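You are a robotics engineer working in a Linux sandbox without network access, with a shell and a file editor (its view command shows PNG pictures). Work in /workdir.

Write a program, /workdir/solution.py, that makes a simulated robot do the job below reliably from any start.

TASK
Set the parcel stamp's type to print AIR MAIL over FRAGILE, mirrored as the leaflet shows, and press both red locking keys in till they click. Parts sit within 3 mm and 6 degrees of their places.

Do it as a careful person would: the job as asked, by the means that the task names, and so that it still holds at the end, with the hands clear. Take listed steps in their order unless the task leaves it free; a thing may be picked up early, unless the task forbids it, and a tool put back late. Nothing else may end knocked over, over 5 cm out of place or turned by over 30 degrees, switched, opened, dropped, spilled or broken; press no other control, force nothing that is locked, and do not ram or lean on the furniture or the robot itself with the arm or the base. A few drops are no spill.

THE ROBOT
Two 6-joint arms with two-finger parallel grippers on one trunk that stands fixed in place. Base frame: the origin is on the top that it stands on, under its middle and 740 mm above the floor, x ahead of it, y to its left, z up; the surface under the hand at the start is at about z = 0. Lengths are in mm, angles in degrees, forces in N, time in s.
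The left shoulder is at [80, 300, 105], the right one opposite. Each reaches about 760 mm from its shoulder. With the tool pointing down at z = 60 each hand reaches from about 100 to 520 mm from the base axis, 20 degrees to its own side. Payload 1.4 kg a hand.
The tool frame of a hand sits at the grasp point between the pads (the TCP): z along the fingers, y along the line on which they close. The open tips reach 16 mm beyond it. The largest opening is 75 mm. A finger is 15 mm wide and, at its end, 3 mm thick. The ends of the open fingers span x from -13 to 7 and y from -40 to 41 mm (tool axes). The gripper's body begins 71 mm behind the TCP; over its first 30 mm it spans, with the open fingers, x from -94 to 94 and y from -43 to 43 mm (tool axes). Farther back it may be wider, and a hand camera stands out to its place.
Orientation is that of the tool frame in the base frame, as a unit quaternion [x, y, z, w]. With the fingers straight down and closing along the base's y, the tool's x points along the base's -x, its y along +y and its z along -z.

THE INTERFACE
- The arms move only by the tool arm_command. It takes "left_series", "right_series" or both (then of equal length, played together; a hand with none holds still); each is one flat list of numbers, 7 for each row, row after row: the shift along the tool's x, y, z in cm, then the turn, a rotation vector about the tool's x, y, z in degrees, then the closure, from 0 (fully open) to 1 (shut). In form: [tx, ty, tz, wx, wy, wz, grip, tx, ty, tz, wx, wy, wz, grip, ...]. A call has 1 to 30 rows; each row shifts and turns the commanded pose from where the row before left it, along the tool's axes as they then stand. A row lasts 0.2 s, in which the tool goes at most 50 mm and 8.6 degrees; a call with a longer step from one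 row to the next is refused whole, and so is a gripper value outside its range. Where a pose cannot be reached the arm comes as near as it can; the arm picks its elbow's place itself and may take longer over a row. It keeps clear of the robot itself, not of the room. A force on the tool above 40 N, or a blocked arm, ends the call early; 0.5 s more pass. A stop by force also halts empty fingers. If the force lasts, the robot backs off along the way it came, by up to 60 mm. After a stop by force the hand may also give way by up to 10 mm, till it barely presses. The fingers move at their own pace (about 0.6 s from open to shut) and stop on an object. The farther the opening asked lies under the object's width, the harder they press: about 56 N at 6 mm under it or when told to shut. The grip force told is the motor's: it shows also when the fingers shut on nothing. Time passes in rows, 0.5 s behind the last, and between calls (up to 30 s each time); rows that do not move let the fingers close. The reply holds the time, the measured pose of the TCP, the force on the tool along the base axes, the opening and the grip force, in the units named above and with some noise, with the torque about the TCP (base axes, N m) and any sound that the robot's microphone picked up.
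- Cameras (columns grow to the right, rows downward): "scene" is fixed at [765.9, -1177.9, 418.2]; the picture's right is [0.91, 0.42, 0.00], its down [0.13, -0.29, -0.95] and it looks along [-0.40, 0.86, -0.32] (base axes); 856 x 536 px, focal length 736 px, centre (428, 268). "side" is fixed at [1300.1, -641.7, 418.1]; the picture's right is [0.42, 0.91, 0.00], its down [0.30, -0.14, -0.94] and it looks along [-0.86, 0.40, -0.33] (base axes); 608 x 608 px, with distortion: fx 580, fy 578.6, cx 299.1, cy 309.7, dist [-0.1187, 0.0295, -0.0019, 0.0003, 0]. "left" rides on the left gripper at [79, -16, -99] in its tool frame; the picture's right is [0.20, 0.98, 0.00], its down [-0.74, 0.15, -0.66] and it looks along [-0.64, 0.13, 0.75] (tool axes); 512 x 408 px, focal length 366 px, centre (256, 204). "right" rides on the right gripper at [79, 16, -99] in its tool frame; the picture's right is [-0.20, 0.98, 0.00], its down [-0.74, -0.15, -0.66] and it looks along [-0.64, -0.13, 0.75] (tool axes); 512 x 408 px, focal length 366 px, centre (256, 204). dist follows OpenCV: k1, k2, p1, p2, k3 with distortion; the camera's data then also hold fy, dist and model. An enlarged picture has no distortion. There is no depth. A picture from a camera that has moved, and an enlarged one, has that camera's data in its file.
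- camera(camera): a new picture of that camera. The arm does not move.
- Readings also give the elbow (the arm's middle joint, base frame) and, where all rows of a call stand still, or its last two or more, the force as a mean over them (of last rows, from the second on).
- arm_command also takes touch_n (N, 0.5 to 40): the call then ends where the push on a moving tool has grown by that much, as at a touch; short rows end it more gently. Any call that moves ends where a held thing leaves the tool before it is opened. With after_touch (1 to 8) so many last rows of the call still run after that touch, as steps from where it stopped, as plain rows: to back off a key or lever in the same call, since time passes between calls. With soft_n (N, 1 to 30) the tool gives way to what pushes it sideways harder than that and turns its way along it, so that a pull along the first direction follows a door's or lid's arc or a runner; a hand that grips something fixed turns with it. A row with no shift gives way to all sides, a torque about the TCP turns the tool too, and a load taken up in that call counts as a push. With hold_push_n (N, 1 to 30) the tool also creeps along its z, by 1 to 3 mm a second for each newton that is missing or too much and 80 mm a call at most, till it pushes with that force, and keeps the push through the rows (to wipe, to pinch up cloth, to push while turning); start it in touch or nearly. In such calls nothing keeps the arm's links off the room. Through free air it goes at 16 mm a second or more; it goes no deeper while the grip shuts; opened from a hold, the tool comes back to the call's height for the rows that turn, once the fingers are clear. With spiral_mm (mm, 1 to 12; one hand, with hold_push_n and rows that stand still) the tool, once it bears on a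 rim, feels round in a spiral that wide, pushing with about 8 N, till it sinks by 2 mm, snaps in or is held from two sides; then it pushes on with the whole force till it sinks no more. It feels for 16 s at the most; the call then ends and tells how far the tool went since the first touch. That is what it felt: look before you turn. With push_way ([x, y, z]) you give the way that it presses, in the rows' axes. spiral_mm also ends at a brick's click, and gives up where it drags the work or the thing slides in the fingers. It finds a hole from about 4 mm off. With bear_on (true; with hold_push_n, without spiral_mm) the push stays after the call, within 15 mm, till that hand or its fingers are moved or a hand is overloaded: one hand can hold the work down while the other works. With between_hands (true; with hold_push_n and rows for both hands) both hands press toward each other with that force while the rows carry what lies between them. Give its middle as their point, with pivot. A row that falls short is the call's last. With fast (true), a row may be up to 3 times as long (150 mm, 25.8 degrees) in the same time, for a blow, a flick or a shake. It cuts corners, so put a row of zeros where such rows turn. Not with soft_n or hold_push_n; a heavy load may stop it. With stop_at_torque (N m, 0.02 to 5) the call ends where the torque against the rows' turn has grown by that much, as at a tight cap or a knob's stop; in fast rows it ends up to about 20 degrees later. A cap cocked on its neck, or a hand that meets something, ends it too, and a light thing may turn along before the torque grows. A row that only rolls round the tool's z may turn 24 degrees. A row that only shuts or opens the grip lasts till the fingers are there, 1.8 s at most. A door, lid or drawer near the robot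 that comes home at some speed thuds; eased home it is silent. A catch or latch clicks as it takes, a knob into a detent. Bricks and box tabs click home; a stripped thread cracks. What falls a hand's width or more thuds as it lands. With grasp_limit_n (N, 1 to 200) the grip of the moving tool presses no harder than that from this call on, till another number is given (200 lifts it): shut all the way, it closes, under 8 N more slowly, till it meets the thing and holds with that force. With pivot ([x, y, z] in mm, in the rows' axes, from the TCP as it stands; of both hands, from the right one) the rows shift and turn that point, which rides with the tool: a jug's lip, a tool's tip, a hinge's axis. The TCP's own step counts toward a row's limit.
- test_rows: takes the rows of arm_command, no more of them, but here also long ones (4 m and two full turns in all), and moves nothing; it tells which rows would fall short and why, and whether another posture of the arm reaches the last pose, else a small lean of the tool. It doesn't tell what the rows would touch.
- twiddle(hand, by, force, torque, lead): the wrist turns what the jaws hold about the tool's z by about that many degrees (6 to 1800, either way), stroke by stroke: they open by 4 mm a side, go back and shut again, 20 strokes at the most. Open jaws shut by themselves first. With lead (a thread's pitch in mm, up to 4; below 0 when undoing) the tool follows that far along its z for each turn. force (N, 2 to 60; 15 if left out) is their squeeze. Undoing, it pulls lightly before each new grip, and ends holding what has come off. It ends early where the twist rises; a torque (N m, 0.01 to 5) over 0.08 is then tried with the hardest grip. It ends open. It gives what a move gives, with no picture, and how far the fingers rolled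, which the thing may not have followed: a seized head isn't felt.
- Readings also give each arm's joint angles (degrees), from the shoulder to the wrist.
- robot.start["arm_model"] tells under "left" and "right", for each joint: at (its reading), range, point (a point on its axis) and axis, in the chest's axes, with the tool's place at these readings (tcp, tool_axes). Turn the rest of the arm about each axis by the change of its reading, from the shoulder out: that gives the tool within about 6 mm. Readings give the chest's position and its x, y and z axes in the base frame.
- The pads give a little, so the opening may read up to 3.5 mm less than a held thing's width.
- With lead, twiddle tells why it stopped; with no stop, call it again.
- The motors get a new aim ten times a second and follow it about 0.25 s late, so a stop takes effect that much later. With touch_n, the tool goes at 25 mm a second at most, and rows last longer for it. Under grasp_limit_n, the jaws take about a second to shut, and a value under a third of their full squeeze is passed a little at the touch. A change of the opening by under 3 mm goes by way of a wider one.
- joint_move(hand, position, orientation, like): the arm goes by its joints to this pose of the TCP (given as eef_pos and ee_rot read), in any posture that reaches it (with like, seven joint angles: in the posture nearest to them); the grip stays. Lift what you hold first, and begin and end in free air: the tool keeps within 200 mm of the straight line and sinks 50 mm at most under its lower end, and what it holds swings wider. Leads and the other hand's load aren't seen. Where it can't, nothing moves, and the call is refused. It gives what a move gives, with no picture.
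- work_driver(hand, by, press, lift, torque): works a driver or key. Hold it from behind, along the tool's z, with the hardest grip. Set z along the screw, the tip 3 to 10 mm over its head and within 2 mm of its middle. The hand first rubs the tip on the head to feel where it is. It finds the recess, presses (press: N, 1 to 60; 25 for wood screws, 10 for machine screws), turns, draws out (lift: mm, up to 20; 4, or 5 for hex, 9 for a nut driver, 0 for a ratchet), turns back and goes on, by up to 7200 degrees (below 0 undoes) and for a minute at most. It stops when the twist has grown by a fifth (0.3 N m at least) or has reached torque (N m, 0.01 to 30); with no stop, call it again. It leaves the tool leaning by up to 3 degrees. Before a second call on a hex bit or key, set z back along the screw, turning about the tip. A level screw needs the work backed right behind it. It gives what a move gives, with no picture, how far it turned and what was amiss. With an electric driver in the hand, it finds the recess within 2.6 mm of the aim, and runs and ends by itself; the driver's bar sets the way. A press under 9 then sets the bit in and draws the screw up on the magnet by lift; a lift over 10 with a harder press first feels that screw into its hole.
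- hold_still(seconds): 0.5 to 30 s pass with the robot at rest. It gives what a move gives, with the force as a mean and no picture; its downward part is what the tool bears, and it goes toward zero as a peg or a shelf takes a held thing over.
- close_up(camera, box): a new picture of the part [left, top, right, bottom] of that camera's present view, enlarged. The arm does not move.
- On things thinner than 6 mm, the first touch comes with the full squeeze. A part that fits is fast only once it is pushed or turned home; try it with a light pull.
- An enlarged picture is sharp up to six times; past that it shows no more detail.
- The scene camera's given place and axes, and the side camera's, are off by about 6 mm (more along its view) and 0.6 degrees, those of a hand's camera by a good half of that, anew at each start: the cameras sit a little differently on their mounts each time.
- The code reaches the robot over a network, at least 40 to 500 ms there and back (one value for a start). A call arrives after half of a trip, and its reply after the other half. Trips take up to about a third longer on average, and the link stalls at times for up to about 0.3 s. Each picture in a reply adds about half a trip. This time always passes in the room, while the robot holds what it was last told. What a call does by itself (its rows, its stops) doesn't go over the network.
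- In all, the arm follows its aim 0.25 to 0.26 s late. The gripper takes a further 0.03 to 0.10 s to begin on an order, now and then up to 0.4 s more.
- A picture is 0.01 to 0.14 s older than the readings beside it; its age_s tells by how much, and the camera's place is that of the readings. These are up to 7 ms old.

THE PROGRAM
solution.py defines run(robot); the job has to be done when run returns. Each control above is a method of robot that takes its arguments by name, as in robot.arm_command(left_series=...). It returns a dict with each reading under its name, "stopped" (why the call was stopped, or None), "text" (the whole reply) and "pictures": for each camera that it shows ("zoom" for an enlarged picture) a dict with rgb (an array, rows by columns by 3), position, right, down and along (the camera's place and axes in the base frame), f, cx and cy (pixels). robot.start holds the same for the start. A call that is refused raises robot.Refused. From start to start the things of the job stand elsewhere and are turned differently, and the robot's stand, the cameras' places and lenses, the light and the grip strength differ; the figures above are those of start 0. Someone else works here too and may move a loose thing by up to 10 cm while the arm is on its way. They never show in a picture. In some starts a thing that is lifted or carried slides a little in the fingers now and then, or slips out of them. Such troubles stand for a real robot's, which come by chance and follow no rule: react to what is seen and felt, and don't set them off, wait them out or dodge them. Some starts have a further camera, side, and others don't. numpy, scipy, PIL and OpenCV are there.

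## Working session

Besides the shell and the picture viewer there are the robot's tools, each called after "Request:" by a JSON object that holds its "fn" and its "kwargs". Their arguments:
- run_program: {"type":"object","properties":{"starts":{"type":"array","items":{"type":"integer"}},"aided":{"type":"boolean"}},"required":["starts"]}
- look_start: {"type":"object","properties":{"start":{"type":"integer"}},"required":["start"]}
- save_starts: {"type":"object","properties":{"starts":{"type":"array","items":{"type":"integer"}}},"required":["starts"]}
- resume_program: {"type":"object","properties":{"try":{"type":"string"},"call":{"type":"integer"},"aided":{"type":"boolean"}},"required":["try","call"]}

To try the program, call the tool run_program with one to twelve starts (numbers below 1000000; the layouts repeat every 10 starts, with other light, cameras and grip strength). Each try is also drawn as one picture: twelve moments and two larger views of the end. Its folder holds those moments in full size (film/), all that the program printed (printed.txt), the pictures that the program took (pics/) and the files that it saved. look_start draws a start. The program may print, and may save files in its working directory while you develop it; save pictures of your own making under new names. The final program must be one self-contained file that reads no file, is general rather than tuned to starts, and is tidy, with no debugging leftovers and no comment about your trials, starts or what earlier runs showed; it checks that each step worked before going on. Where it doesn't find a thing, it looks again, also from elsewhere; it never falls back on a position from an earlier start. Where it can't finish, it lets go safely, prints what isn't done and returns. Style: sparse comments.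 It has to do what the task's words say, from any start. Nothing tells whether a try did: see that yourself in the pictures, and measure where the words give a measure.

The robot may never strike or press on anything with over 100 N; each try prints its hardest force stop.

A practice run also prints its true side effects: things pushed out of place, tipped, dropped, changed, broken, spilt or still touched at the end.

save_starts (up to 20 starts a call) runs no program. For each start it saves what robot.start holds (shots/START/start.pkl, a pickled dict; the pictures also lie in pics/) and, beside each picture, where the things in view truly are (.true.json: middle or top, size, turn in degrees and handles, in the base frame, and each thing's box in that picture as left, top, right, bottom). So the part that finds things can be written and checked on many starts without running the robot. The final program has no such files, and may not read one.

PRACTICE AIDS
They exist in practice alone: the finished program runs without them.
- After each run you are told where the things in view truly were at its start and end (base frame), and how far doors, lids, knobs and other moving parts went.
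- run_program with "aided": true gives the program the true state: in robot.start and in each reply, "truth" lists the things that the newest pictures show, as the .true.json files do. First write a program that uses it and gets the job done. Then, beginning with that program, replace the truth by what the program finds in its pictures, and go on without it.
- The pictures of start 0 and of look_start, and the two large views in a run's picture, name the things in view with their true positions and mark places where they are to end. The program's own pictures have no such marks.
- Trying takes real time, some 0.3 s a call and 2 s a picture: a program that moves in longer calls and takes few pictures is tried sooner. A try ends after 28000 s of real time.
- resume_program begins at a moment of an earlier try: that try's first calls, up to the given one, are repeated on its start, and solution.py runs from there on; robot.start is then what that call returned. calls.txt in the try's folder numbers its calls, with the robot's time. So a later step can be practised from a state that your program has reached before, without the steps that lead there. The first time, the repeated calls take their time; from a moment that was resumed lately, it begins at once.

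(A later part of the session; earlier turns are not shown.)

```bash
cd /workdir/src; cat p8*.py
```

```text
# ---------------------------------------------------------------- what stands where

GAZE = np.array([-.39, -.08, .917])  # a line of sight, in the tool's axes, that passes well clear of the fingers
TRAY_TOP, CELL = 9, 12


class Scene:
    """Finds the stamp, the leaflet and the loose parts, and takes the arm safely among them."""

    def __init__(self, arm):
        self.arm = arm
        self.stamp = self.white = self.held = self.focus = None
        self.leaflet, self.parts, self.trays = [], [], []
        self.stamp_in_doubt = False
        self.rows = [[] for _ in CHANNELS]  # the parts that are set, in the stamp's frame
        self.rng = np.random.default_rng(0)
        self.cells = np.moveaxis(np.mgrid[0:860:CELL, -1090:490:CELL, 0:1], 0, -1)[:, :, 0].astype(float)
        self.green = np.zeros(self.cells.shape[:2])
        self.spots = self.cells[::2, ::2].reshape(-1, 3) + (0, 0, 12)
        self.spots = self.spots[norm(self.spots - BASE, axis=1) < 790]
        self.unseen = np.ones(len(self.spots), bool)

    def fixtures(self):
        stamp = [] if self.stamp is None else [(self.stamp, *box) for box in STAMP_BOXES]
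        return robot_boxes() + stamp + self.leaflet + [part.box() for part in self.set_parts()]

    def set_parts(self):
        return [part.at(self.stamp @ part.T) for row in self.rows for part in row]

    def obstacles(self, but=None):
        """All but one part; the table is taken to be as high as it seems under that one."""
        floor = 0 if but is None else np.clip(but.bottom - self.level_at(but.place), -6, 6)
        trays = [(shift(z=floor) @ T, lo, hi) for T, lo, hi in self.trays]
        return Boxes(self.fixtures() + trays + [part.box() for part in self.parts if part is not but], floor)

    def route(self, goal, opening, beyond=()):
        """Poses that lead to a pose through free air, or None. The robot must also allow those beyond it."""
        boxes, balls = self.obstacles(), hand_balls(max(self.arm.opening, opening))
        if self.held is not None:
            balls = np.vstack([balls, (*self.held.T[:3, 3], 17)])
        ends = ik(self.arm.goal), ik(goal)

        def room(q):
            return np.array([boxes.clearance(q, balls), (apply(fk(q), balls[:, :3])[:, 2] - balls[:, 3]).min() - 20])

        tight = [(room(q) - 1.5, fk(q)[:3, 3]) for q in ends]

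        def free(a, b):
            for q in joint_steps(a, b, 15, 5):
                if (room(q) < np.min([least + norm(fk(q)[:3, 3] - end) / 5 for least, end in tight], 0).clip(max=22)).any():
                    return False
            return True

        def exits(q):
            T = fk(q)
            azimuth, radius = q[0], norm(T[:2, 3] - BASE[:2])
            raised = [shift(z=max(30, height - T[2, 3])) @ T for height in (90, 150)] + [T @ shift(z=-80)]
            drawn_in = [polar(azimuth, min(radius, r), z, tilt, q[5]) for r, z, tilt in ((420, 200, 25), (280, 170, 5))]
            first = [ik(U) for U in raised if self.arm.slack(U) > 1]
            second = [ik(U) for U in drawn_in if self.arm.slack(U) > 1]
            return [[q]] + [[q, a] for a in first + second] + [[q, a, b] for a in first for b in second]

        ways = [a + b[::-1] for a in exits(ends[0]) for b in exits(ends[1])]
        ways.sort(key=lambda way: abs(np.diff(way, axis=0)).max(1).sum() + 10 * len(way))
        known, refusals = {}, 0
        for way in ways:
            legs = {(a.tobytes(), b.tobytes()): (a, b) for a, b in zip(way, way[1:])}
            if all(known.get(name, True) for name in legs) and all(
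                    known[name] if name in known else known.setdefault(name, free(*leg)) for name, leg in legs.items()):
                poses = [fk(q) for leg in legs.values() for q in joint_steps(*leg)]
                if self.arm.allows(poses + list(beyond), opening):
                    return poses
                refusals += 1
                if refusals == (2 if beyond else 6):
                    break
        return None

    def travel(self, goal, opening=None, way=None):
        way = way or self.route(goal, self.arm.opening if opening is None else opening)
        if way is None:
            raise Setback("no free way")
        if opening is not None:
            self.arm.set_jaws(opening)
        stopped = self.arm.play(way + [goal])
        if not stopped and (np.array(gap(self.arm.T, goal)) > (6, 2.5)).any():
            self.arm.aim = self.arm.told  # from here on, the aim makes up for the sag
            stopped = self.arm.line(goal)
        if stopped:
            raise Setback(stopped)

    def reaches(self, goal):
        """Goes to a pose if a way leads there."""
        way = self.route(goal, FULL_OPENING)
        if way:
            self.travel(goal, FULL_OPENING, way)
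        return bool(way)

    def facing(self, target, R, distance):
        """The tool's pose, turned as R, in which the camera has a point in good sight."""
        return pose(R, target - R @ (self.arm.calibration.mount[:3, 3] + distance * GAZE))

    def roomy(self, T, boxes, room=25):
        return self.arm.slack(T) > 2.5 and boxes.clearance(ik(T), hand_balls(FULL_OPENING)) > room

    def find_stamp(self):
        """A first fit of the stamp, as the uncalibrated arm sees it."""
        views = []
        for azimuth, radius in ((10, 270), (10, 170), (40, 230), (-25, 230), (70, 230), (-55, 230)):
            if not self.reaches(polar(azimuth, radius, *((190, 12) if radius > 200 else (150, 0)))):
                continue
            views.append(self.arm.look())
            self.white = table_colour(views)
            patch = wood_patch(views[-1], self.white)
            if len(patch) < 1500:
                continue
            target = np.median(views[-1].on_level(patch, STAMP_TOP), 0)
            for tilt, roll in ((8, 0), (16, -35), (16, 35), (24, 0)):
                T = self.facing(target, polar(heading(target - BASE), 0, 0, tilt, roll)[:3, :3], 215 + 2 * tilt)
                if norm(T[:2, 3] - BASE[:2]) > 370 or not self.roomy(T, self.obstacles()) or not self.reaches(T):
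                    continue
                view = self.arm.look()
                patch = wood_patch(view, self.white)
                if len(patch) < 1500:
                    break
                target, turn = np.median(view.on_level(patch, STAMP_TOP), 0), grain_heading(view, patch)
                fit = search_stamp(view, [pose(rz(turn + 90 * k), target) for k in range(4)], 42)
                if fully_seen(fit) and stamp_merit(fit) > 1.1 * stamp_merit(search_stamp(view, [fit.T @ pose(rz(180))], 0)):
                    return fit
        raise Setback("the stamp is not in sight")

    def calibrate(self):
        arm, fits, views = self.arm, [self.find_stamp()], []
        self.stamp, _ = arm.calibration.solve(fits)
        behind = pose(rz(heading(self.stamp[:3, 3] - BASE) - 90), (*self.stamp[:2, 3], 0))
        self.leaflet = leaflet_boxes(behind @ shift(y=110), 500)
        boxes, postures = self.obstacles(), []
        for _ in range(4000):
            R = rz(heading(self.stamp[:3, 3] - BASE)) @ rot(self.rng.uniform(-1, 1, 3) * (35, 35, 0)) @ DOWN
            R = R @ rz(self.rng.uniform(-100, 100))
            T = self.facing(self.stamp[:3, 3], R, self.rng.uniform(215, 330))
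            if (R @ GAZE)[2] < -.7 and T[2, 3] > 125 and self.roomy(T, boxes, 35):
                postures.append(ik(T))
            if len(postures) == 300:
                break
        used = [ik(arm.T)]
        while len(fits) < 14 and len(used) < min(24, len(postures)):
            spread = norm((np.array(postures)[:, None] - used) * (1, 1, 1, 1, 1, .35), axis=2).min(1)
            used.append(postures[spread.argmax()])
            if not self.reaches(fk(used[-1])):
                continue
            views.append(arm.look())
            fit = search_stamp(views[-1], [self.stamp], 30 if len(fits) < 5 else 12)
            if fully_seen(fit):
                fits.append(fit)
                self.stamp, _ = arm.calibration.solve(fits)
        if len(fits) < 6:
            raise Setback("the stamp cannot be measured")
        self.stamp, misfits = arm.calibration.solve(fits)
        fits = [fit for fit, misfit in zip(fits, misfits) if misfit < 2.5 * np.median(misfits)]
        self.stamp, _ = arm.calibration.solve(fits, finger_tips(views))
        return views

    def find_leaflet(self, views):
        for azimuth in (20, 50, -10, 80):
            if self.reaches(polar(azimuth, min(300, norm(self.stamp[:2, 3] - BASE[:2]) + 30), 260, 30)):
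                views = views + [self.arm.look()]
        views = [self.arm.locate(view) for view in views]
        for view in views:
            for box in STAMP_BOXES:
                view.hide(apply(self.stamp, corners(*box)), 4)
        self.white = table_colour(views)
        T, share = search_leaflet(views[-4:], self.stamp)
        if share > .45:
            self.leaflet = leaflet_boxes(T)

    def in_sight(self, view, points, boxes):
        """Which points a view shows near enough, from a fair angle, and unhidden."""
        ray = points - view.eye
        slope = -ray[:, 2] / norm(ray, axis=1)
        good = (norm(ray, axis=1) < 560) & (slope > .45) & (slope < .94) & (ray @ view.T[:3, 2] > 50)
        for offset in ((14, 0, 0), (-14, 0, 0), (0, 14, 0), (0, -14, 0)):
            if good.any():
                good[good] = view.sees(points[good] + view.T[:3, :3] @ offset)
        good[good] = ~boxes.screens(view.eye, points[good])
        return good

    def note_trays(self, view, boxes):
        red, _, bright = view.tint(self.white)
        points = self.cells.reshape(-1, 3) + (0, 0, TRAY_TOP - 2)
        seen = self.in_sight(view, points, boxes)
        green = sample(((red < -.06) & (bright < -.25)).astype(np.float32), view.project(points[seen]))
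        self.green.reshape(-1)[seen] += 2 * green - .7
        mask = cv2.morphologyEx((self.green > 0).astype(np.uint8), cv2.MORPH_CLOSE, np.ones((3, 3)))
        count, labels = cv2.connectedComponents(mask)
        self.trays = []
        for cells in (self.cells[labels == i] for i in range(1, count)):
            (x, y), size, turn = cv2.minAreaRect(cells[:, :2].astype(np.float32))
            if len(cells) > 12 and max(size) < 420:
                half = np.array(size) / 2 + CELL / 3
                self.trays.append((pose(rz(turn), (x, y, 0)), (*-half, 0), (*half, TRAY_TOP - 1)))

    def on_stamp(self, point):
        return point[2] > STAMP_TOP / 2 and (abs(apply(inv(self.stamp), point)[:2]) < np.add(STAMP_HALF, 14)).all()

    def level_at(self, point):
        if self.on_stamp(point):
            return STAMP_TOP - CHANNEL_DEPTH / 2
        return TRAY_TOP if self.trays and Boxes(self.trays).distance(np.array([(*point[:2], 4)]))[0] < -3.9 else 0

    def close_up(self, point, but=None):
        """An enlarged picture of a point, with what is known to stand before it masked."""
        near = self.arm.zoom(point, 75)
        around = point + corners((-8, -8, -5), (8, 8, 8))
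        for T, lo, hi in self.obstacles(but).boxes:
            if not self.on_stamp(point) if T is self.stamp else norm(T[:3, 3] - point) > 15 and hi[2] > TRAY_TOP - 1:
                if Boxes([(T, lo, hi)]).screens(near.eye, around).any():
                    near.hide(apply(T, corners(lo, hi)))
        return near

    def read(self, view, point, level, is_key, reach=12):
        """The part near a point, or None. From afar its distance is told best by what it rests on."""
        part = read_part(view, self.white, point, level, is_key, reach)
        if part and norm(part.place - view.eye) > 230 and not self.on_stamp(part.place):
            ray = part.place - view.eye
            part.T[:3, 3] += ray / ray[2] * (self.level_at(part.place) - part.bottom)
        return part

    def record(self, reading):
        """Enters a reading as the part known at that place, or as a new one."""
        alike = [part for part in self.parts if (part.kind == KEY) == (reading.kind == KEY)
                 and norm(part.place - reading.place) < (15 if part.kind != reading.kind or not part.kind else 18)]
        if not alike:
            self.parts.append(reading)
            return reading
        part = min(alike, key=lambda part: norm(part.place - reading.place))
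        part.adopt(reading)
        return part

    def observe(self, view, on_stamp=False):
        """Brings the trays and the loose parts up to date with a wide picture: those on the table, or on the stamp."""
        boxes = Boxes(self.fixtures())
        self.note_trays(view, boxes)
        self.unseen &= ~self.in_sight(view, self.spots, boxes)
        for is_key, colour in enumerate(part_colours(view, self.white)):
            fresh = (colour > .5).astype(np.uint8) & view.free
            for part in [part for part in self.parts if (part.kind == KEY) == is_key]:
                scale = view.scale(part.place)
                if (fresh & view.outline(part.corners(), 7 * scale)).sum() < 8 * scale ** 2:
                    if self.in_sight(view, part.place[None], self.obstacles(part))[0]:
                        self.lose(part)
            if on_stamp:
                fresh &= view.outline(apply(self.stamp, corners(np.r_[STAMP_HALF, 0], -np.r_[STAMP_HALF, 0])))
            tried = []
            for _ in range(14):
                for part in self.parts + self.set_parts():
                    fresh &= 1 - view.outline(part.corners(), 6 * view.scale(part.place))
                seeds = [seed for seed in self.seeds(view, fresh, boxes, on_stamp) if all(norm(seed - t) > 8 for t in tried)]
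                if not seeds:
                    break
                tried.append(seeds[0])
                reading = self.read(self.close_up(seeds[0]), seeds[0], self.level_at(seeds[0]), is_key, 16)
                if reading:
                    self.record(reading)

    def seeds(self, view, mask, boxes, on_stamp):
        """Where patches of a part's colour and size lie, nearest first."""
        _, _, stats, middles = cv2.connectedComponentsWithStats(cv2.morphologyEx(mask, cv2.MORPH_OPEN, np.ones((2, 2))))
        found = []
        for (_, _, width, height, area), middle in zip(stats[1:], middles[1:]):
            seed = view.on_level(middle, self.level_at(view.on_level(middle, STAMP_TOP if on_stamp else 16)) + 10)
            scale, inside = view.scale(seed), (middle > 8).all() and (middle < np.array(mask.shape[::-1]) - 8).all()
            if (inside and area > 35 * scale ** 2 and max(width, height) < 85 * scale and norm(seed - view.eye) < 600
                    and norm(seed - BASE) < 830 and seed[0] > -10 and not boxes.screens(view.eye, seed[None])[0]):
                found.append(seed)
        return sorted(found, key=lambda seed: norm(seed - view.eye))

    def lose(self, part, reach=135):
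        """Forgets a part, and that the table around it has been searched."""
        if part in self.parts:
            self.parts.remove(part)
        self.unseen |= norm((self.spots - part.place)[:, :2], axis=1) < reach
        self.focus = part.place

    def viewpoints(self, targets, nearest, farthest, count=160):
        """Safe poses, drawn at random, that have one of the targets in the picture."""
        boxes, found = self.obstacles(), []
        for _ in range(8 * count):
            target = targets[self.rng.integers(len(targets))]
            R = polar(heading(target - BASE), 0, 0, *self.rng.uniform((-25, -110), (55, 110)))[:3, :3]
            R = rot(np.r_[target[:2] - BASE[:2], 0] / norm(target[:2] - BASE[:2]) * self.rng.uniform(-35, 35)) @ R
            T = self.facing(target, R, self.rng.uniform(nearest, farthest))
            if T[2, 3] > 70 and norm(T[:2, 3] - BASE[:2]) < 560 and ik(T)[2] > 45 and self.roomy(T, boxes):
                found.append(T)
                if len(found) == count:
                    break
        return found

    def visit(self, poses, worth):
        """Goes to the pose whose picture would be worth most; False if none is worth anything."""
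        here = ik(self.arm.goal)
        rated = [(worth(self.arm.imagine(T)) / (1 + abs(ik(T) - here).max() / 300), T) for T in poses]
        return any(value > 0 and self.reaches(T) for value, T in sorted(rated, key=lambda r: -r[0])[:5])

    def search(self, least=0.):
        """Looks at more of the table, first near the stamp or the last loss; False if no view would add so many spots."""
        boxes = Boxes(self.fixtures())
        spots = self.spots[self.unseen & (boxes.distance(self.spots) > 6)]
        weights = np.exp(-(norm(spots - (self.stamp[:3, 3] if self.focus is None else self.focus), axis=1) / 400) ** 2)
        if not len(spots):
            return False
        poses = self.viewpoints(self.rng.choice(spots, 200, p=weights / weights.sum()), 220, 480)
        if not self.visit(poses, lambda view: weights @ self.in_sight(view, spots, boxes) - least):
            return False
        self.observe(self.arm.look())
        return True

    def reread(self, part):
        """Measures a part anew; False if it is not there."""
        view = self.close_up(part.place, part)
        reading = self.read(view, part.place, max(0, part.bottom), part.kind == KEY)
        if reading is None or norm(reading.place - part.place) > 25:
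            return False
        if any(other is not part and norm(other.place - reading.place) < 10 for other in self.parts):
            return False
        part.adopt(reading)
        if part.kind in (KEY, BLANK) and norm(part.place - view.eye) < 230:
            part.T = find_foot(view, self.white, part)
        return True

    def inspect(self, part):
        """Looks for a block's letter on the faces not seen yet; False if no view shows more."""
        boxes, normals = self.obstacles(part), part.unseen_faces()
        part.looks += 1

        def worth(view):
            way = (view.eye - part.place) / norm(view.eye - part.place)
            clear = way[2] > .35 and not boxes.screens(view.eye, part.place + corners((-7, -7, -4), (7, 7, 8))).any()
            return clear * (normals @ way - .42).clip(0, .25).sum()

        if part.looks > 4 or not (normals[:, 2] > -.5).any():
            return False
        if not self.visit(self.viewpoints([part.place], 190, 400, 300), worth):
            return False
        if not self.reread(part):
            self.lose(part)
        return True

    def review_stamp(self):
        """Looks at the whole stamp: where it stands, and what lies loose on it."""
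        top = apply(self.stamp, list(itertools.product((-90, -30, 30, 90), (-45, 45), [16])))
        boxes = Boxes(robot_boxes() + self.leaflet)

        def worth(view):
            return self.in_sight(view, top, boxes).mean() ** 4 * (view.eye - top.mean(0))[2] / norm(view.eye - top.mean(0)) ** 1.5

        for nearest in (230, 300, 370):
            if not self.visit(self.viewpoints([self.stamp[:3, 3]], nearest, nearest + 70, 300), worth):
                continue
            view = self.arm.look()
            bare = self.without_parts(view)
            fit, patch = search_stamp(bare, [self.stamp], 6), wood_patch(view, self.white)
            if fit.quality() < .6 and len(patch) > 1000:
                turn = wrap(grain_heading(view, patch) - heading(self.stamp[:, 0]), 90)
                guess = pose(rz(turn) @ self.stamp[:3, :3], np.median(view.on_level(patch, STAMP_TOP), 0))
                fit = search_stamp(view, [guess], 42)
            if fit.quality() >= .6:
                if gap(fit.T, self.stamp)[0] > 7:
                    self.stamp = pose(rz(heading(fit.T[:, 0])), (*fit.T[:2, 3], STAMP_TOP))
                self.observe(view, on_stamp=True)
                self.stamp_in_doubt = False
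                return
        raise Setback("the stamp is not in sight")

    def without_parts(self, view):
        bare = copy.copy(view)
        for part in self.set_parts() + self.parts + ([self.held.at(view.hand @ self.held.T)] if self.held else []):
            bare.hide(part.corners(), 2 * view.scale(self.stamp[:3, 3]))
        return bare
```

```bash
cd /workdir/src; cat p91*.py p92*.py
```

```text
# ---------------------------------------------------------------- picking up and putting down

TIP = np.array([1.5, 0, 16])  # the middle of the fingertips' end
UP = np.array([0., 0, 1])
FINGER_BACK = 43.3  # the slant of the fingers' back
HOVER, RELEASE_OPENING = 45, 31
SETTING_PITCHES = {1: (24, 16, 32, 6, 40), -1: (0, 12, -12, 24, -24)}  # the camera over the free channel, or the row
FLIPS = ((50, -33), (42, -33), (48, -25), (36, -33))  # pitch on the camera's side, and on the other


def level(v):
    return np.r_[v[:2], 0] / norm(v[:2])


def squared(R):
    """The nearest turn that leaves one axis upright."""
    axis = abs(R[2]).argmax()
    up = R[:, axis] * np.sign(R[2, axis])
    lean = np.cross(up, UP)
    return rot(lean / max(norm(lean), 1e-9) * math.degrees(math.asin(norm(lean)))) @ R


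class Grasp:
    """The hand on a resting part. A positive pitch lowers the camera; `release` is the pitch for letting go."""

    def __init__(self, part, closing, pitch, forward=0., rise=0., release=None, final=False, bonus=0.):
        self.part, self.pitch, self.final, self.bonus = part, pitch, final, bonus
        self.release = pitch if release is None else release
        self.closing = level(closing)
        R = np.column_stack([np.cross(self.closing, -UP), self.closing, -UP])
        tip = part.place + forward * R[:, 0] + rise * UP
        R = R @ ry(-pitch)
        self.T = pose(R, tip - R @ TIP)
        self.way = (UP - R[:, 2]) / norm(UP - R[:, 2])
        self.width = part.size[abs(self.closing @ part.T[:3, :3]).argmax()]

    def above(self, distance=HOVER):
        return shift(*self.way * distance) @ self.T

    def hold(self):
        """The part's pose in the tool's frame."""
        return inv(self.T) @ self.part.T


def setting_grasps(part):
    """Grasps that leave the part's foot free for the channel, and its side free for its neighbour."""
    for T, (side, pitches) in itertools.product(part.frames(), SETTING_PITCHES.items()):
        for rank, pitch in enumerate(pitches if T[2, 2] > .9 else ()):
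            s, c = math.sin(math.radians(pitch)), math.cos(math.radians(pitch))
            slant = (1 - s) * math.tan(math.radians(FINGER_BACK - pitch)) if side > 0 else max(0, s / c)
            forward = side * max(0, 5.5 * c + 11 * slant + 1.2 - part.size[0] / 2)
            yield Grasp(part.at(T), side * T[:3, 1], pitch, forward, 10.5 + 5.5 * abs(s) - part.size[2] / 2,
                        final=True, bonus=.12 * side - .07 * rank)


def turning_grasps(part):
    """Grasps from which the part can be tipped so that its face comes nearer to the top."""
    R = part.T[:3, :3]
    faces = [] if R[2, 2] > .5 else [R[:, 2]] if R[2, 2] > -.5 else [R[:, 0], R[:, 1], -R[:, 0], -R[:, 1]]
    for face, (low, high) in itertools.product(faces, FLIPS):
        yield Grasp(part, np.cross(-UP, face), low, release=high, bonus=(low - high) / 80)
        yield Grasp(part, np.cross(UP, face), high, release=low, bonus=(low - high) / 80)


def carrying_grasps(part):
    for axis, side in itertools.product(range(3), (-1, 1)):
        if abs(part.T[2, axis]) < .5:
            for pitch in (10, 25, -5, -20, 38, 46, 52, 56):
                for forward, rise in ((0, 1), (4, 3), (-4, 2), (6, 6))[:4 if pitch > 30 else 3]:
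                    yield Grasp(part, side * part.T[:3, axis], pitch, forward, rise, min(pitch, max(pitch - 15, 25)))


class Hand:
    """Gets a part into the grip that suits its place, turning it on the table as often as that takes."""

    def __init__(self, scene):
        self.scene, self.arm = scene, scene.arm
        self.table = [(0, 0), BASE[:2], scene.stamp[:2, 3]]
        self.grasp = None

    def ease(self, poses, boxes, opening):
        """From 0 to 2, by the room and the joints' play left in these poses; 0 if one of them cannot be taken."""
        slack = min(self.arm.slack(T) for T in poses)
        if slack < 1:
            return 0
        balls = hand_balls(opening)
        room = min(boxes.clearance(ik(T), balls) for T in poses)
        return 0 if room < 1 else min(slack, 15) / 15 + min(room, 5) / 5

    def rate(self, grasp, boxes, slot):
        grasp.ease = 0
        for play in (16, 10, 5):
            ease = self.ease([grasp.T, grasp.above(15), grasp.above()], boxes, grasp.width + play) * (.7 + .3 * play / 16)
            if ease > grasp.ease:
                grasp.ease, grasp.opening = ease, grasp.width + play
            if not ease and self.arm.slack(grasp.T) < 1 or ease > 1.6:
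                break
        if grasp.ease and grasp.final:
            T = slot @ inv(grasp.hold())
            grasp.ease = min(grasp.ease, .6 + (self.ease([T, shift(z=35) @ T], boxes, RELEASE_OPENING) or -.6))
        return grasp.ease

    def useful_grasps(self, part):
        return list(turning_grasps(part)) or (list(setting_grasps(part)) if part.kind else [])

    def plan(self, part, slot):
        """The best grasp, and where to let go unless it is the final one."""
        boxes, here = self.scene.obstacles(part), ik(self.arm.goal)

        def merit(grasp):
            return grasp.ease + grasp.bonus - abs(ik(grasp.T) - here).max() / 400

        for grasps in ([] if self.scene.on_stamp(part.place) else self.useful_grasps(part), carrying_grasps(part)):
            ranked = sorted((g for g in grasps if self.rate(g, boxes, slot)), key=merit, reverse=True)[:40]
            allowed = (g for g in ranked if self.scene.route(g.above(), g.opening, [shift(z=-1.5) @ g.T]))
            for grasp in itertools.islice(allowed, 6):
                grasp.rest = None if grasp.final else self.resting_place(grasp, boxes, slot)
                if grasp.final or grasp.rest is not None:
                    return grasp
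        return None

    @staticmethod
    def awkwardness(spots, boxes):
        room, radius = boxes.distance(spots * (1, 1, 0) + (0, 0, 5)), norm(spots[:, :2] - BASE[:2], axis=1)
        return (70 - room).clip(0) / 25 + ((radius - 320) / 120) ** 2

    def free_spots(self, boxes, near):
        """Places of bare table, the handiest first."""
        scene = self.scene
        self.table += [part.place[:2] for part in scene.parts if part.kind]
        hull = cv2.convexHull(np.array(self.table, np.float32))
        self.table = list(hull[:, 0])
        spots = scene.spots[~scene.unseen & (norm(scene.spots - BASE, axis=1) < 540)]
        spots = np.array([spot for spot in spots if cv2.pointPolygonTest(hull, tuple(spot[:2]), True) > 10] + [near])
        spots = spots[boxes.distance(spots * (1, 1, 0) + (0, 0, 5)) > 32]
        chosen = []
        for spot in spots[np.argsort(norm(spots - near, axis=1) / 250 + self.awkwardness(spots, boxes))]:
            if all(norm(spot - other) > 55 for other in chosen):
                chosen.append(spot)
        return chosen[:14]

    def resting_place(self, grasp, boxes, slot, least=0):
        """The tool's pose for putting a part down so that the next grasp is an easy one."""
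        hold, best = grasp.hold(), (least, None)
        tipped = grasp.T[:3, :3] @ ry(grasp.pitch - grasp.release)
        for count, spot in enumerate(self.free_spots(boxes, grasp.part.place)):
            for turn in range(0, 360, 15):
                T = self.over_table(pose(rz(turn) @ tipped, spot - rz(turn) @ tipped @ hold[:3, 3]), grasp.part.at(hold))
                ease = self.ease([T, shift(z=HOVER) @ T], boxes, grasp.width + 12)
                if ease <= max(0, best[0]):
                    continue
                after = grasp.part.at(pose(squared((T @ hold)[:3, :3]), (T @ hold)[:3, 3]))
                after.T[2, 3] -= after.bottom
                if after.kind is None and after.T[2, 2] > -.5:
                    after.kind = BLANK
                ease = self.next_ease(after, boxes, slot, ease)
                best = max(best, (ease - abs(wrap(turn)) / 2000, T), key=lambda b: b[0])
            if best[0] > max(.3, 1.6 - .15 * count):
                break
        return best[1]

    def next_ease(self, part, boxes, slot, enough):
        grasps, best = self.useful_grasps(part), 0
        for grasp in grasps:
            best = max(best, self.rate(grasp, boxes, slot) + min(0, grasp.bonus))
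            if best >= enough:
                break
        return min(best, enough) if grasps else enough

    @staticmethod
    def over_table(T, held):
        """The pose at which a held part just touches the table."""
        return shift(z=-apply(T @ held.T, corners(-held.size / 2, held.size / 2))[:, 2].min()) @ T

    def follow(self, grasp, part):
        """The same grasp on a part that has been measured anew."""
        frame = min(part.frames(), key=lambda T: gap(T, grasp.part.T)[1])
        if gap(frame, grasp.part.T)[1] > 15 or part.kind != grasp.part.kind:
            raise Setback("the part does not lie as it seemed")
        turn = wrap(heading(frame[:3, :3] @ grasp.part.T[:3, :3].T @ grasp.closing) - heading(grasp.closing))
        move = pose(rz(turn), frame[:3, 3]) @ shift(*-grasp.part.place)
        grasp.T, grasp.part, grasp.closing = move @ grasp.T, part.at(frame), rz(turn) @ grasp.closing

    def find_again(self, part):
        """A close look at a part and at what lies around it."""
        scene, kind = self.scene, part.kind
        self.arm.steady()
        found = scene.reread(part)
        if not found:
            scene.lose(part)
        for other in scene.parts:
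            if found and other is not part and norm(other.place - part.place) < 50:
                scene.reread(other)
        scene.observe(self.arm.look(), scene.on_stamp(part.place))
        if part not in scene.parts or part.kind != kind:
            raise Setback("the part is not where it was")

    def approach(self, part, slot):
        """Hovers over a part till the plan for it holds in a close look."""
        scene, looked = self.scene, False
        for _ in range(5):
            grasp = self.plan(part, slot)
            if grasp is None:
                return None
            grasp.part = grasp.part.at(grasp.part.T)
            distance, angle = gap(self.arm.goal, grasp.above())
            if looked and distance < 14 and angle < 12:
                return grasp
            scene.travel(grasp.above(), grasp.opening)
            self.find_again(part)
            looked = True
        raise Setback("no grasp holds")

    def take(self, grasp, part):
        arm, scene = self.arm, self.scene
        arm.set_jaws(grasp.opening)
        stopped = arm.line(grasp.above(30), 20) or arm.line(grasp.above(9), 12)
        arm.steady()
        try:
            if stopped or not scene.reread(part):
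                raise Setback(stopped or "the part is not between the fingers")
            self.follow(grasp, part)
        except Setback:
            arm.line(grasp.above())
            raise
        arm.settle(grasp.T, .8)
        hold = inv(arm.T) @ grasp.part.T
        arm.jaws(0)
        across = abs(hold[1, :3]).argmax()
        lean = np.cross(hold[:3, across] * np.sign(hold[1, across]), (0, 1, 0))
        part.T = pose(rot(np.degrees(lean)) @ hold[:3, :3], hold[:3, 3] * (1, 0, 1))
        if not -3.5 < arm.opening - grasp.width < 2.5:
            part.T = grasp.part.T
            arm.jaws(grasp.opening)
            arm.line(grasp.above())
            raise Setback("the fingers missed the part")
        scene.parts.remove(part)
        scene.held, self.grasp = part, grasp
        arm.line(grasp.above(), 20)
        self.check_hold()

    def feel_hold(self):
        if self.arm.opening < 8:
            self.scene.lose(self.scene.held.at(self.arm.T), 200)
            self.scene.held, self.scene.stamp_in_doubt = None, True
            raise Setback("the part slipped out")

    def check_hold(self, view=None):
        """Measures how the held part sits; False if the picture does not show that."""
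        arm, part = self.arm, self.scene.held
        self.feel_hold()
        view = view or arm.zoom(apply(arm.T, part.place), 52)
        T, quality = fit_held(view, self.scene.white, part)
        if quality > 1:
            part.T = T
        return quality > 1

    def put_down(self, T):
        arm, scene = self.arm, self.scene
        scene.travel(shift(z=25) @ T)
        self.check_hold()
        part = scene.held
        T = self.over_table(T, part)
        arm.line(shift(z=-1) @ T, 10)
        self.let_go(arm.opening + 12)
        part.T = pose(squared(part.T[:3, :3]), part.place)
        part.T[2, 3] -= part.bottom
        scene.parts.append(part)

    def let_go(self, opening):
        arm, part = self.arm, self.scene.held
        part.T, self.scene.held = arm.T @ part.T, None
        arm.jaws(opening)
        way = UP - arm.goal[:3, 2]
        arm.line(shift(*way / norm(way) * HOVER) @ arm.goal, 20)

    def lay_aside(self, slot):
        """Puts the held part back on the table."""
        scene, grasp = self.scene, self.grasp
        rest = self.resting_place(grasp, scene.obstacles(), slot, least=-1)
        if rest is None:
            raise Setback("no room to put the part down")
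        self.put_down(rest)

    def plan_drag(self, part):
        """The pose of the shut hand on a part's top, and the way to draw it to a handier place."""
        boxes, top = self.scene.obstacles(part), part.corners()[:, 2].max()
        tips, foot = corners((-4, -3, 16), (7, 3, 16)), part.corners() * (1, 1, 0) + (0, 0, part.bottom + 4)
        ways = [rz(turn)[:, 0] * length for turn in range(0, 360, 15) for length in (30, 60)]
        ways = [way for way in ways if boxes.distance(np.vstack([foot + t * way for t in (.25, .5, .75, 1)])).min() > 1.5]
        now = self.awkwardness(part.place[None], boxes)[0]
        gains = [(now - self.awkwardness((part.place + way)[None], boxes)[0], way) for way in ways]
        best = 0, None, None
        for gain, way in sorted((g for g in gains if g[0] > 0), key=lambda g: -g[0])[:8]:
            for tilt, roll, skew in itertools.product((0, 20, 35, *range(45, 70, 3)), (0, 45, 60, 75, 90), (0, 15, -15)):
                for side in (-1, 1):
                    R = polar(heading(part.place - BASE) + skew, 0, 0, tilt, side * roll)[:3, :3]
                    heights = tips @ R[2]
                    touch = tips[heights < heights.min() + .5].mean(0)
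                    T = pose(R, (*(part.place - 3 * level(way))[:2], top) - R @ touch)
                    ease = self.ease([shift(z=-1) @ T, shift(*way) @ T, shift(*way / 2) @ T, shift(z=30) @ T], boxes, 0)
                    best = max(best, (ease - tilt / 400, T, way), key=lambda b: b[0])
            if best[0] > 1.3:
                break
        if best[1] is None:
            raise Setback("the part is out of reach")
        return best[1:]

    def drag(self, part):
        """Draws a part that cannot be grasped over the table, with the fingertips on its top."""
        scene, arm = self.scene, self.arm
        for height in (40, 18):
            scene.travel(shift(z=height) @ self.plan_drag(part)[0], 0)
            self.find_again(part)
        T, way = self.plan_drag(part)
        scene.travel(shift(z=10) @ T)
        arm.steady()
        arm.settle(shift(z=6) @ T, 1.2)
        arm.line(shift(z=-12) @ arm.goal, 4)
        arm.line(shift(*way) @ arm.goal, 5)
        arm.line(shift(z=35) @ arm.goal, 10)
        start = part.place.copy()
        arm.steady()
        for share in (1, .6, .2):
            part.T[:3, 3] = start + share * way
            if scene.reread(part):
                return
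        scene.lose(part)

    def fetch(self, part, slot):
        """One pick: True if the part is now held as it is to be set. One that lies on the stamp goes to the table."""
        grasp = self.approach(part, slot)
        if grasp is None:
            self.drag(part)
            return False
        self.take(grasp, part)
        if not grasp.final:
            self.put_down(grasp.rest)
        return grasp.final


# ---------------------------------------------------------------- setting the type

TEXT = ([*"AIR", BLANK, *"MAIL", KEY], [*"FRAGILE", KEY])  # each row from the end at the stamp's +x
TYPE_PITCH = 16.25
GIVE = .1  # mm that the arm bends, unread, for each newton
HARDEST_PRESS = 22


def slot_of(row, index):
    """A part's place in the stamp's frame."""
    middle, half = CHANNELS[row]
    if TEXT[row][index] == KEY:
        return shift(KEY_SIZE[0] / 2 + .6 - half, middle, KEY_SIZE[2] / 2 - CHANNEL_DEPTH)
    return shift(half - TYPE_PITCH * (index + .5) - .1, middle, TYPE_SIZE[2] / 2 - CHANNEL_DEPTH)


class Setter:
    """Sets a held part in its channel. Places are in the stamp's frame, as the last close look showed it."""

    def __init__(self, hand):
        self.hand, self.scene, self.arm = hand, hand.scene, hand.arm
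        self.stamp = self.scene.stamp
        self.last_miss = 0

    def held_at(self):
        return inv(self.stamp) @ self.arm.T @ self.scene.held.T

    def tool_for(self, T):
        return self.stamp @ T @ inv(self.scene.held.T)

    def measure(self, slot):
        """A close look at the stamp around a slot; None if the rails do not show where they should."""
        scene = self.scene
        view = self.arm.zoom(apply(scene.stamp, (slot[0, 3], slot[1, 3] / 3, 0)) + 12 * level(self.arm.T[:3, 0]), 115)
        fit = fit_rails(scene.without_parts(view), scene.stamp)
        if fit.quality() < .45:
            return None
        self.stamp, scene.stamp = fit.T, pose(rz(heading(fit.T[:, 0])), fit.T[:3, 3])
        return view

    def standing(self, view, part):
        """How far along the channel a picture shows a part from its place; None if it does not stand there."""
        if view is None:
            return None
        colour, found = part_colours(view, self.scene.white)[part.kind == KEY], []
        others = [other.at(self.stamp @ other.T).box() for row in self.scene.rows for other in row if other is not part]
        view.screen = Boxes(others + [(self.stamp, (-90, y - 9, -9), (90, y + 9, -.5)) for y in (-40, 0, 40)])
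        for x in (0, -3, 3):
            found.append(fit_cuboid(view, colour, self.stamp @ shift(x) @ part.T, part.size, part.kind in STROKES,
                                    (4, .6, .5, .3, .5, .6), self.stamp[:3, :3]))
        fit = max(found, key=Fit.quality)
        reading = read_letter(view, fit.T) if part.kind in STROKES else None
        if reading and (reading[0] != part.kind or gap(reading[1], fit.T)[1] > 90):
            return None
        miss = apply(inv(self.stamp), fit.T[:3, 3]) - part.place
        return miss[0] if fit.quality() > (.35 if reading else .5) and miss[2] < 2.5 else None

    def press(self, T):
        """Lowers the part onto a place from just above the rails; gives the height at which it bears."""
        arm = self.arm
        above = self.tool_for(shift(z=CHANNEL_DEPTH + 4) @ T)
        arm.line(shift(z=above[2, 3] - arm.T[2, 3]) @ arm.goal, 6)
        arm.settle(above, .6, 4)
        self.hand.feel_hold()
        arm.nudge(self.tool_for(shift(z=-3) @ T), mm=3)
        self.hand.feel_hold()
        return self.held_at()[2, 3] + GIVE * max(0, arm.force[2])

    def seat(self, T, offsets):
        """Tries a place and others close by till the part goes down between the rails, then eases off."""
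        heights, arm = {}, self.arm
        for offset in offsets:
            heights[offset] = self.press(shift(*offset) @ T)
            best = min(heights, key=heights.get)
            if heights[best] < max(T[2, 3] + 3.5, max(heights.values()) - 4):
                if best == offset or self.press(shift(*best) @ T) < heights[best] + 2:
                    arm.line(shift(z=max(0, arm.T[2, 3] - arm.goal[2, 3] - 1)) @ arm.goal, 3)
                    return
        raise Setback("the part does not go into the channel")

    def check_grip(self, slot):
        """Whether the fingers, as they hold the part now, will stay off the rails and the neighbours."""
        T, balls = self.tool_for(slot), hand_balls(17)
        rails = Boxes([(self.stamp @ shift(z=-2), *box) for box in STAMP_BOXES] + self.scene.leaflet)
        types = Boxes([part.at(self.stamp @ part.T).box() for row in self.scene.rows for part in row] + self.scene.leaflet)
        if self.arm.slack(T) < 0 or min(rails.clearance(ik(T), balls), types.clearance(ik(T), balls) + .8) < 0:
            raise Setback("the part has shifted in the fingers")

    def hover(self, T, slot):
        """Brings the part over a place, and measures both the stamp and the grip there."""
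        hand, scene, arm = self.hand, self.scene, self.arm
        self.stamp = scene.stamp
        self.check_grip(slot)
        scene.travel(self.tool_for(shift(z=CHANNEL_DEPTH + 26) @ T))
        scene.stamp_in_doubt = True
        for height in (7, 16, 26):
            hand.feel_hold()
            arm.line(self.tool_for(shift(z=CHANNEL_DEPTH + height) @ T), 8)
            hand.feel_hold()
            view = self.measure(slot)
            if view and (hand.check_hold(view) or hand.check_hold()):
                self.check_grip(slot)
                return
        raise Setback("the part or the stamp is not as it was")

    def slide(self, x):
        """Eases the seated part along the channel."""
        for _ in range(4):
            at = self.held_at()
            if abs(x - at[0, 3]) < .5:
                break
            self.arm.line(shift(*self.stamp[:3, 0] * np.clip(x - at[0, 3], -7, 7)) @ self.arm.goal, 3)
            self.hand.feel_hold()

    def set_block(self, row, slot):
        """The block goes down a little way from its neighbour and slides up to it. The last one leaves the key's gap."""
        entry = shift(np.clip(self.last_miss, -6, 0) - 5) @ slot
        self.hover(entry, slot)
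        self.seat(entry, [(0, y) for y in (0, -1.8, 1.8, -3.5, 3.5)])
        self.slide(slot[0, 3])
        for _ in range(3 if TEXT[row][len(self.scene.rows[row]) + 1] == KEY else 0):
            miss = self.standing(self.measure(slot), self.scene.held.at(slot))
            if miss is None or abs(miss) < .7:
                break
            self.slide(self.held_at()[0, 3] - miss)
        self.release(row, slot)

    def set_key(self, row, slot):
        """The key comes in from the side, so that it meets the last block and not its top."""
        self.hover(shift(-6) @ slot, slot)
        self.seat(slot, [(.6, 0), (1.5, 0), (1, -1.8), (1, 1.8), (2.4, 0), (-.6, 0)])
        self.slide(slot[0, 3] - 1.5)
        self.release(row, slot)

    def release(self, row, slot):
        """Lets go, and counts the part as set if it is seen to stand in its place."""
        scene, part = self.scene, self.scene.held
        self.arm.jaws(RELEASE_OPENING)
        scene.held, part.T = None, slot
        scene.rows[row].append(part)
        for rise in (30, 15, 20):
            self.arm.line(shift(z=rise) @ self.arm.goal, 12)
            miss = self.standing(self.measure(slot), part)
            if miss is not None:
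                self.last_miss, scene.stamp_in_doubt = miss, False
                return
            self.arm.set_jaws(55)
        scene.rows[row].pop()
        raise Setback("the part does not stand in the channel")

    def lock(self, row, along):
        """Presses on the key with the shut fingertips; True if it clicks."""
        arm, scene, key = self.arm, self.scene, self.scene.rows[row][-1]
        heard, boxes, here = arm.clicks, scene.obstacles(), ik(arm.goal)
        ways = [rz(turn) @ DOWN @ ry(-pitch) for turn in range(0, 360, 30) for pitch in (20, 30)]
        ways = [pose(R, key.place + (along, 0, KEY_SIZE[2] / 2) - R @ (7, 0, 16)) for R in ways]

        def merit(T):
            ease = self.hand.ease([scene.stamp @ shift(z=z) @ T for z in (8, 25)], boxes, 0)
            return ease and 2 + ease - abs(ik(scene.stamp @ T) - here).max() / 100

        T = max(ways, key=merit)
        scene.travel(scene.stamp @ shift(z=25) @ T, 0)
        arm.line(scene.stamp @ shift(z=13) @ T, 8)
        if not self.measure(key.T):
            self.stamp = scene.stamp
        arm.settle(self.stamp @ shift(z=6) @ T)
        above = arm.goal
        for _ in range(9):
            if arm.clicks > heard or arm.force[2] > HARDEST_PRESS or arm.line(shift(z=-2.5) @ arm.goal, 2.5):
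                break
        arm.line(shift(z=20) @ above, 8)
        return arm.clicks > heard
```

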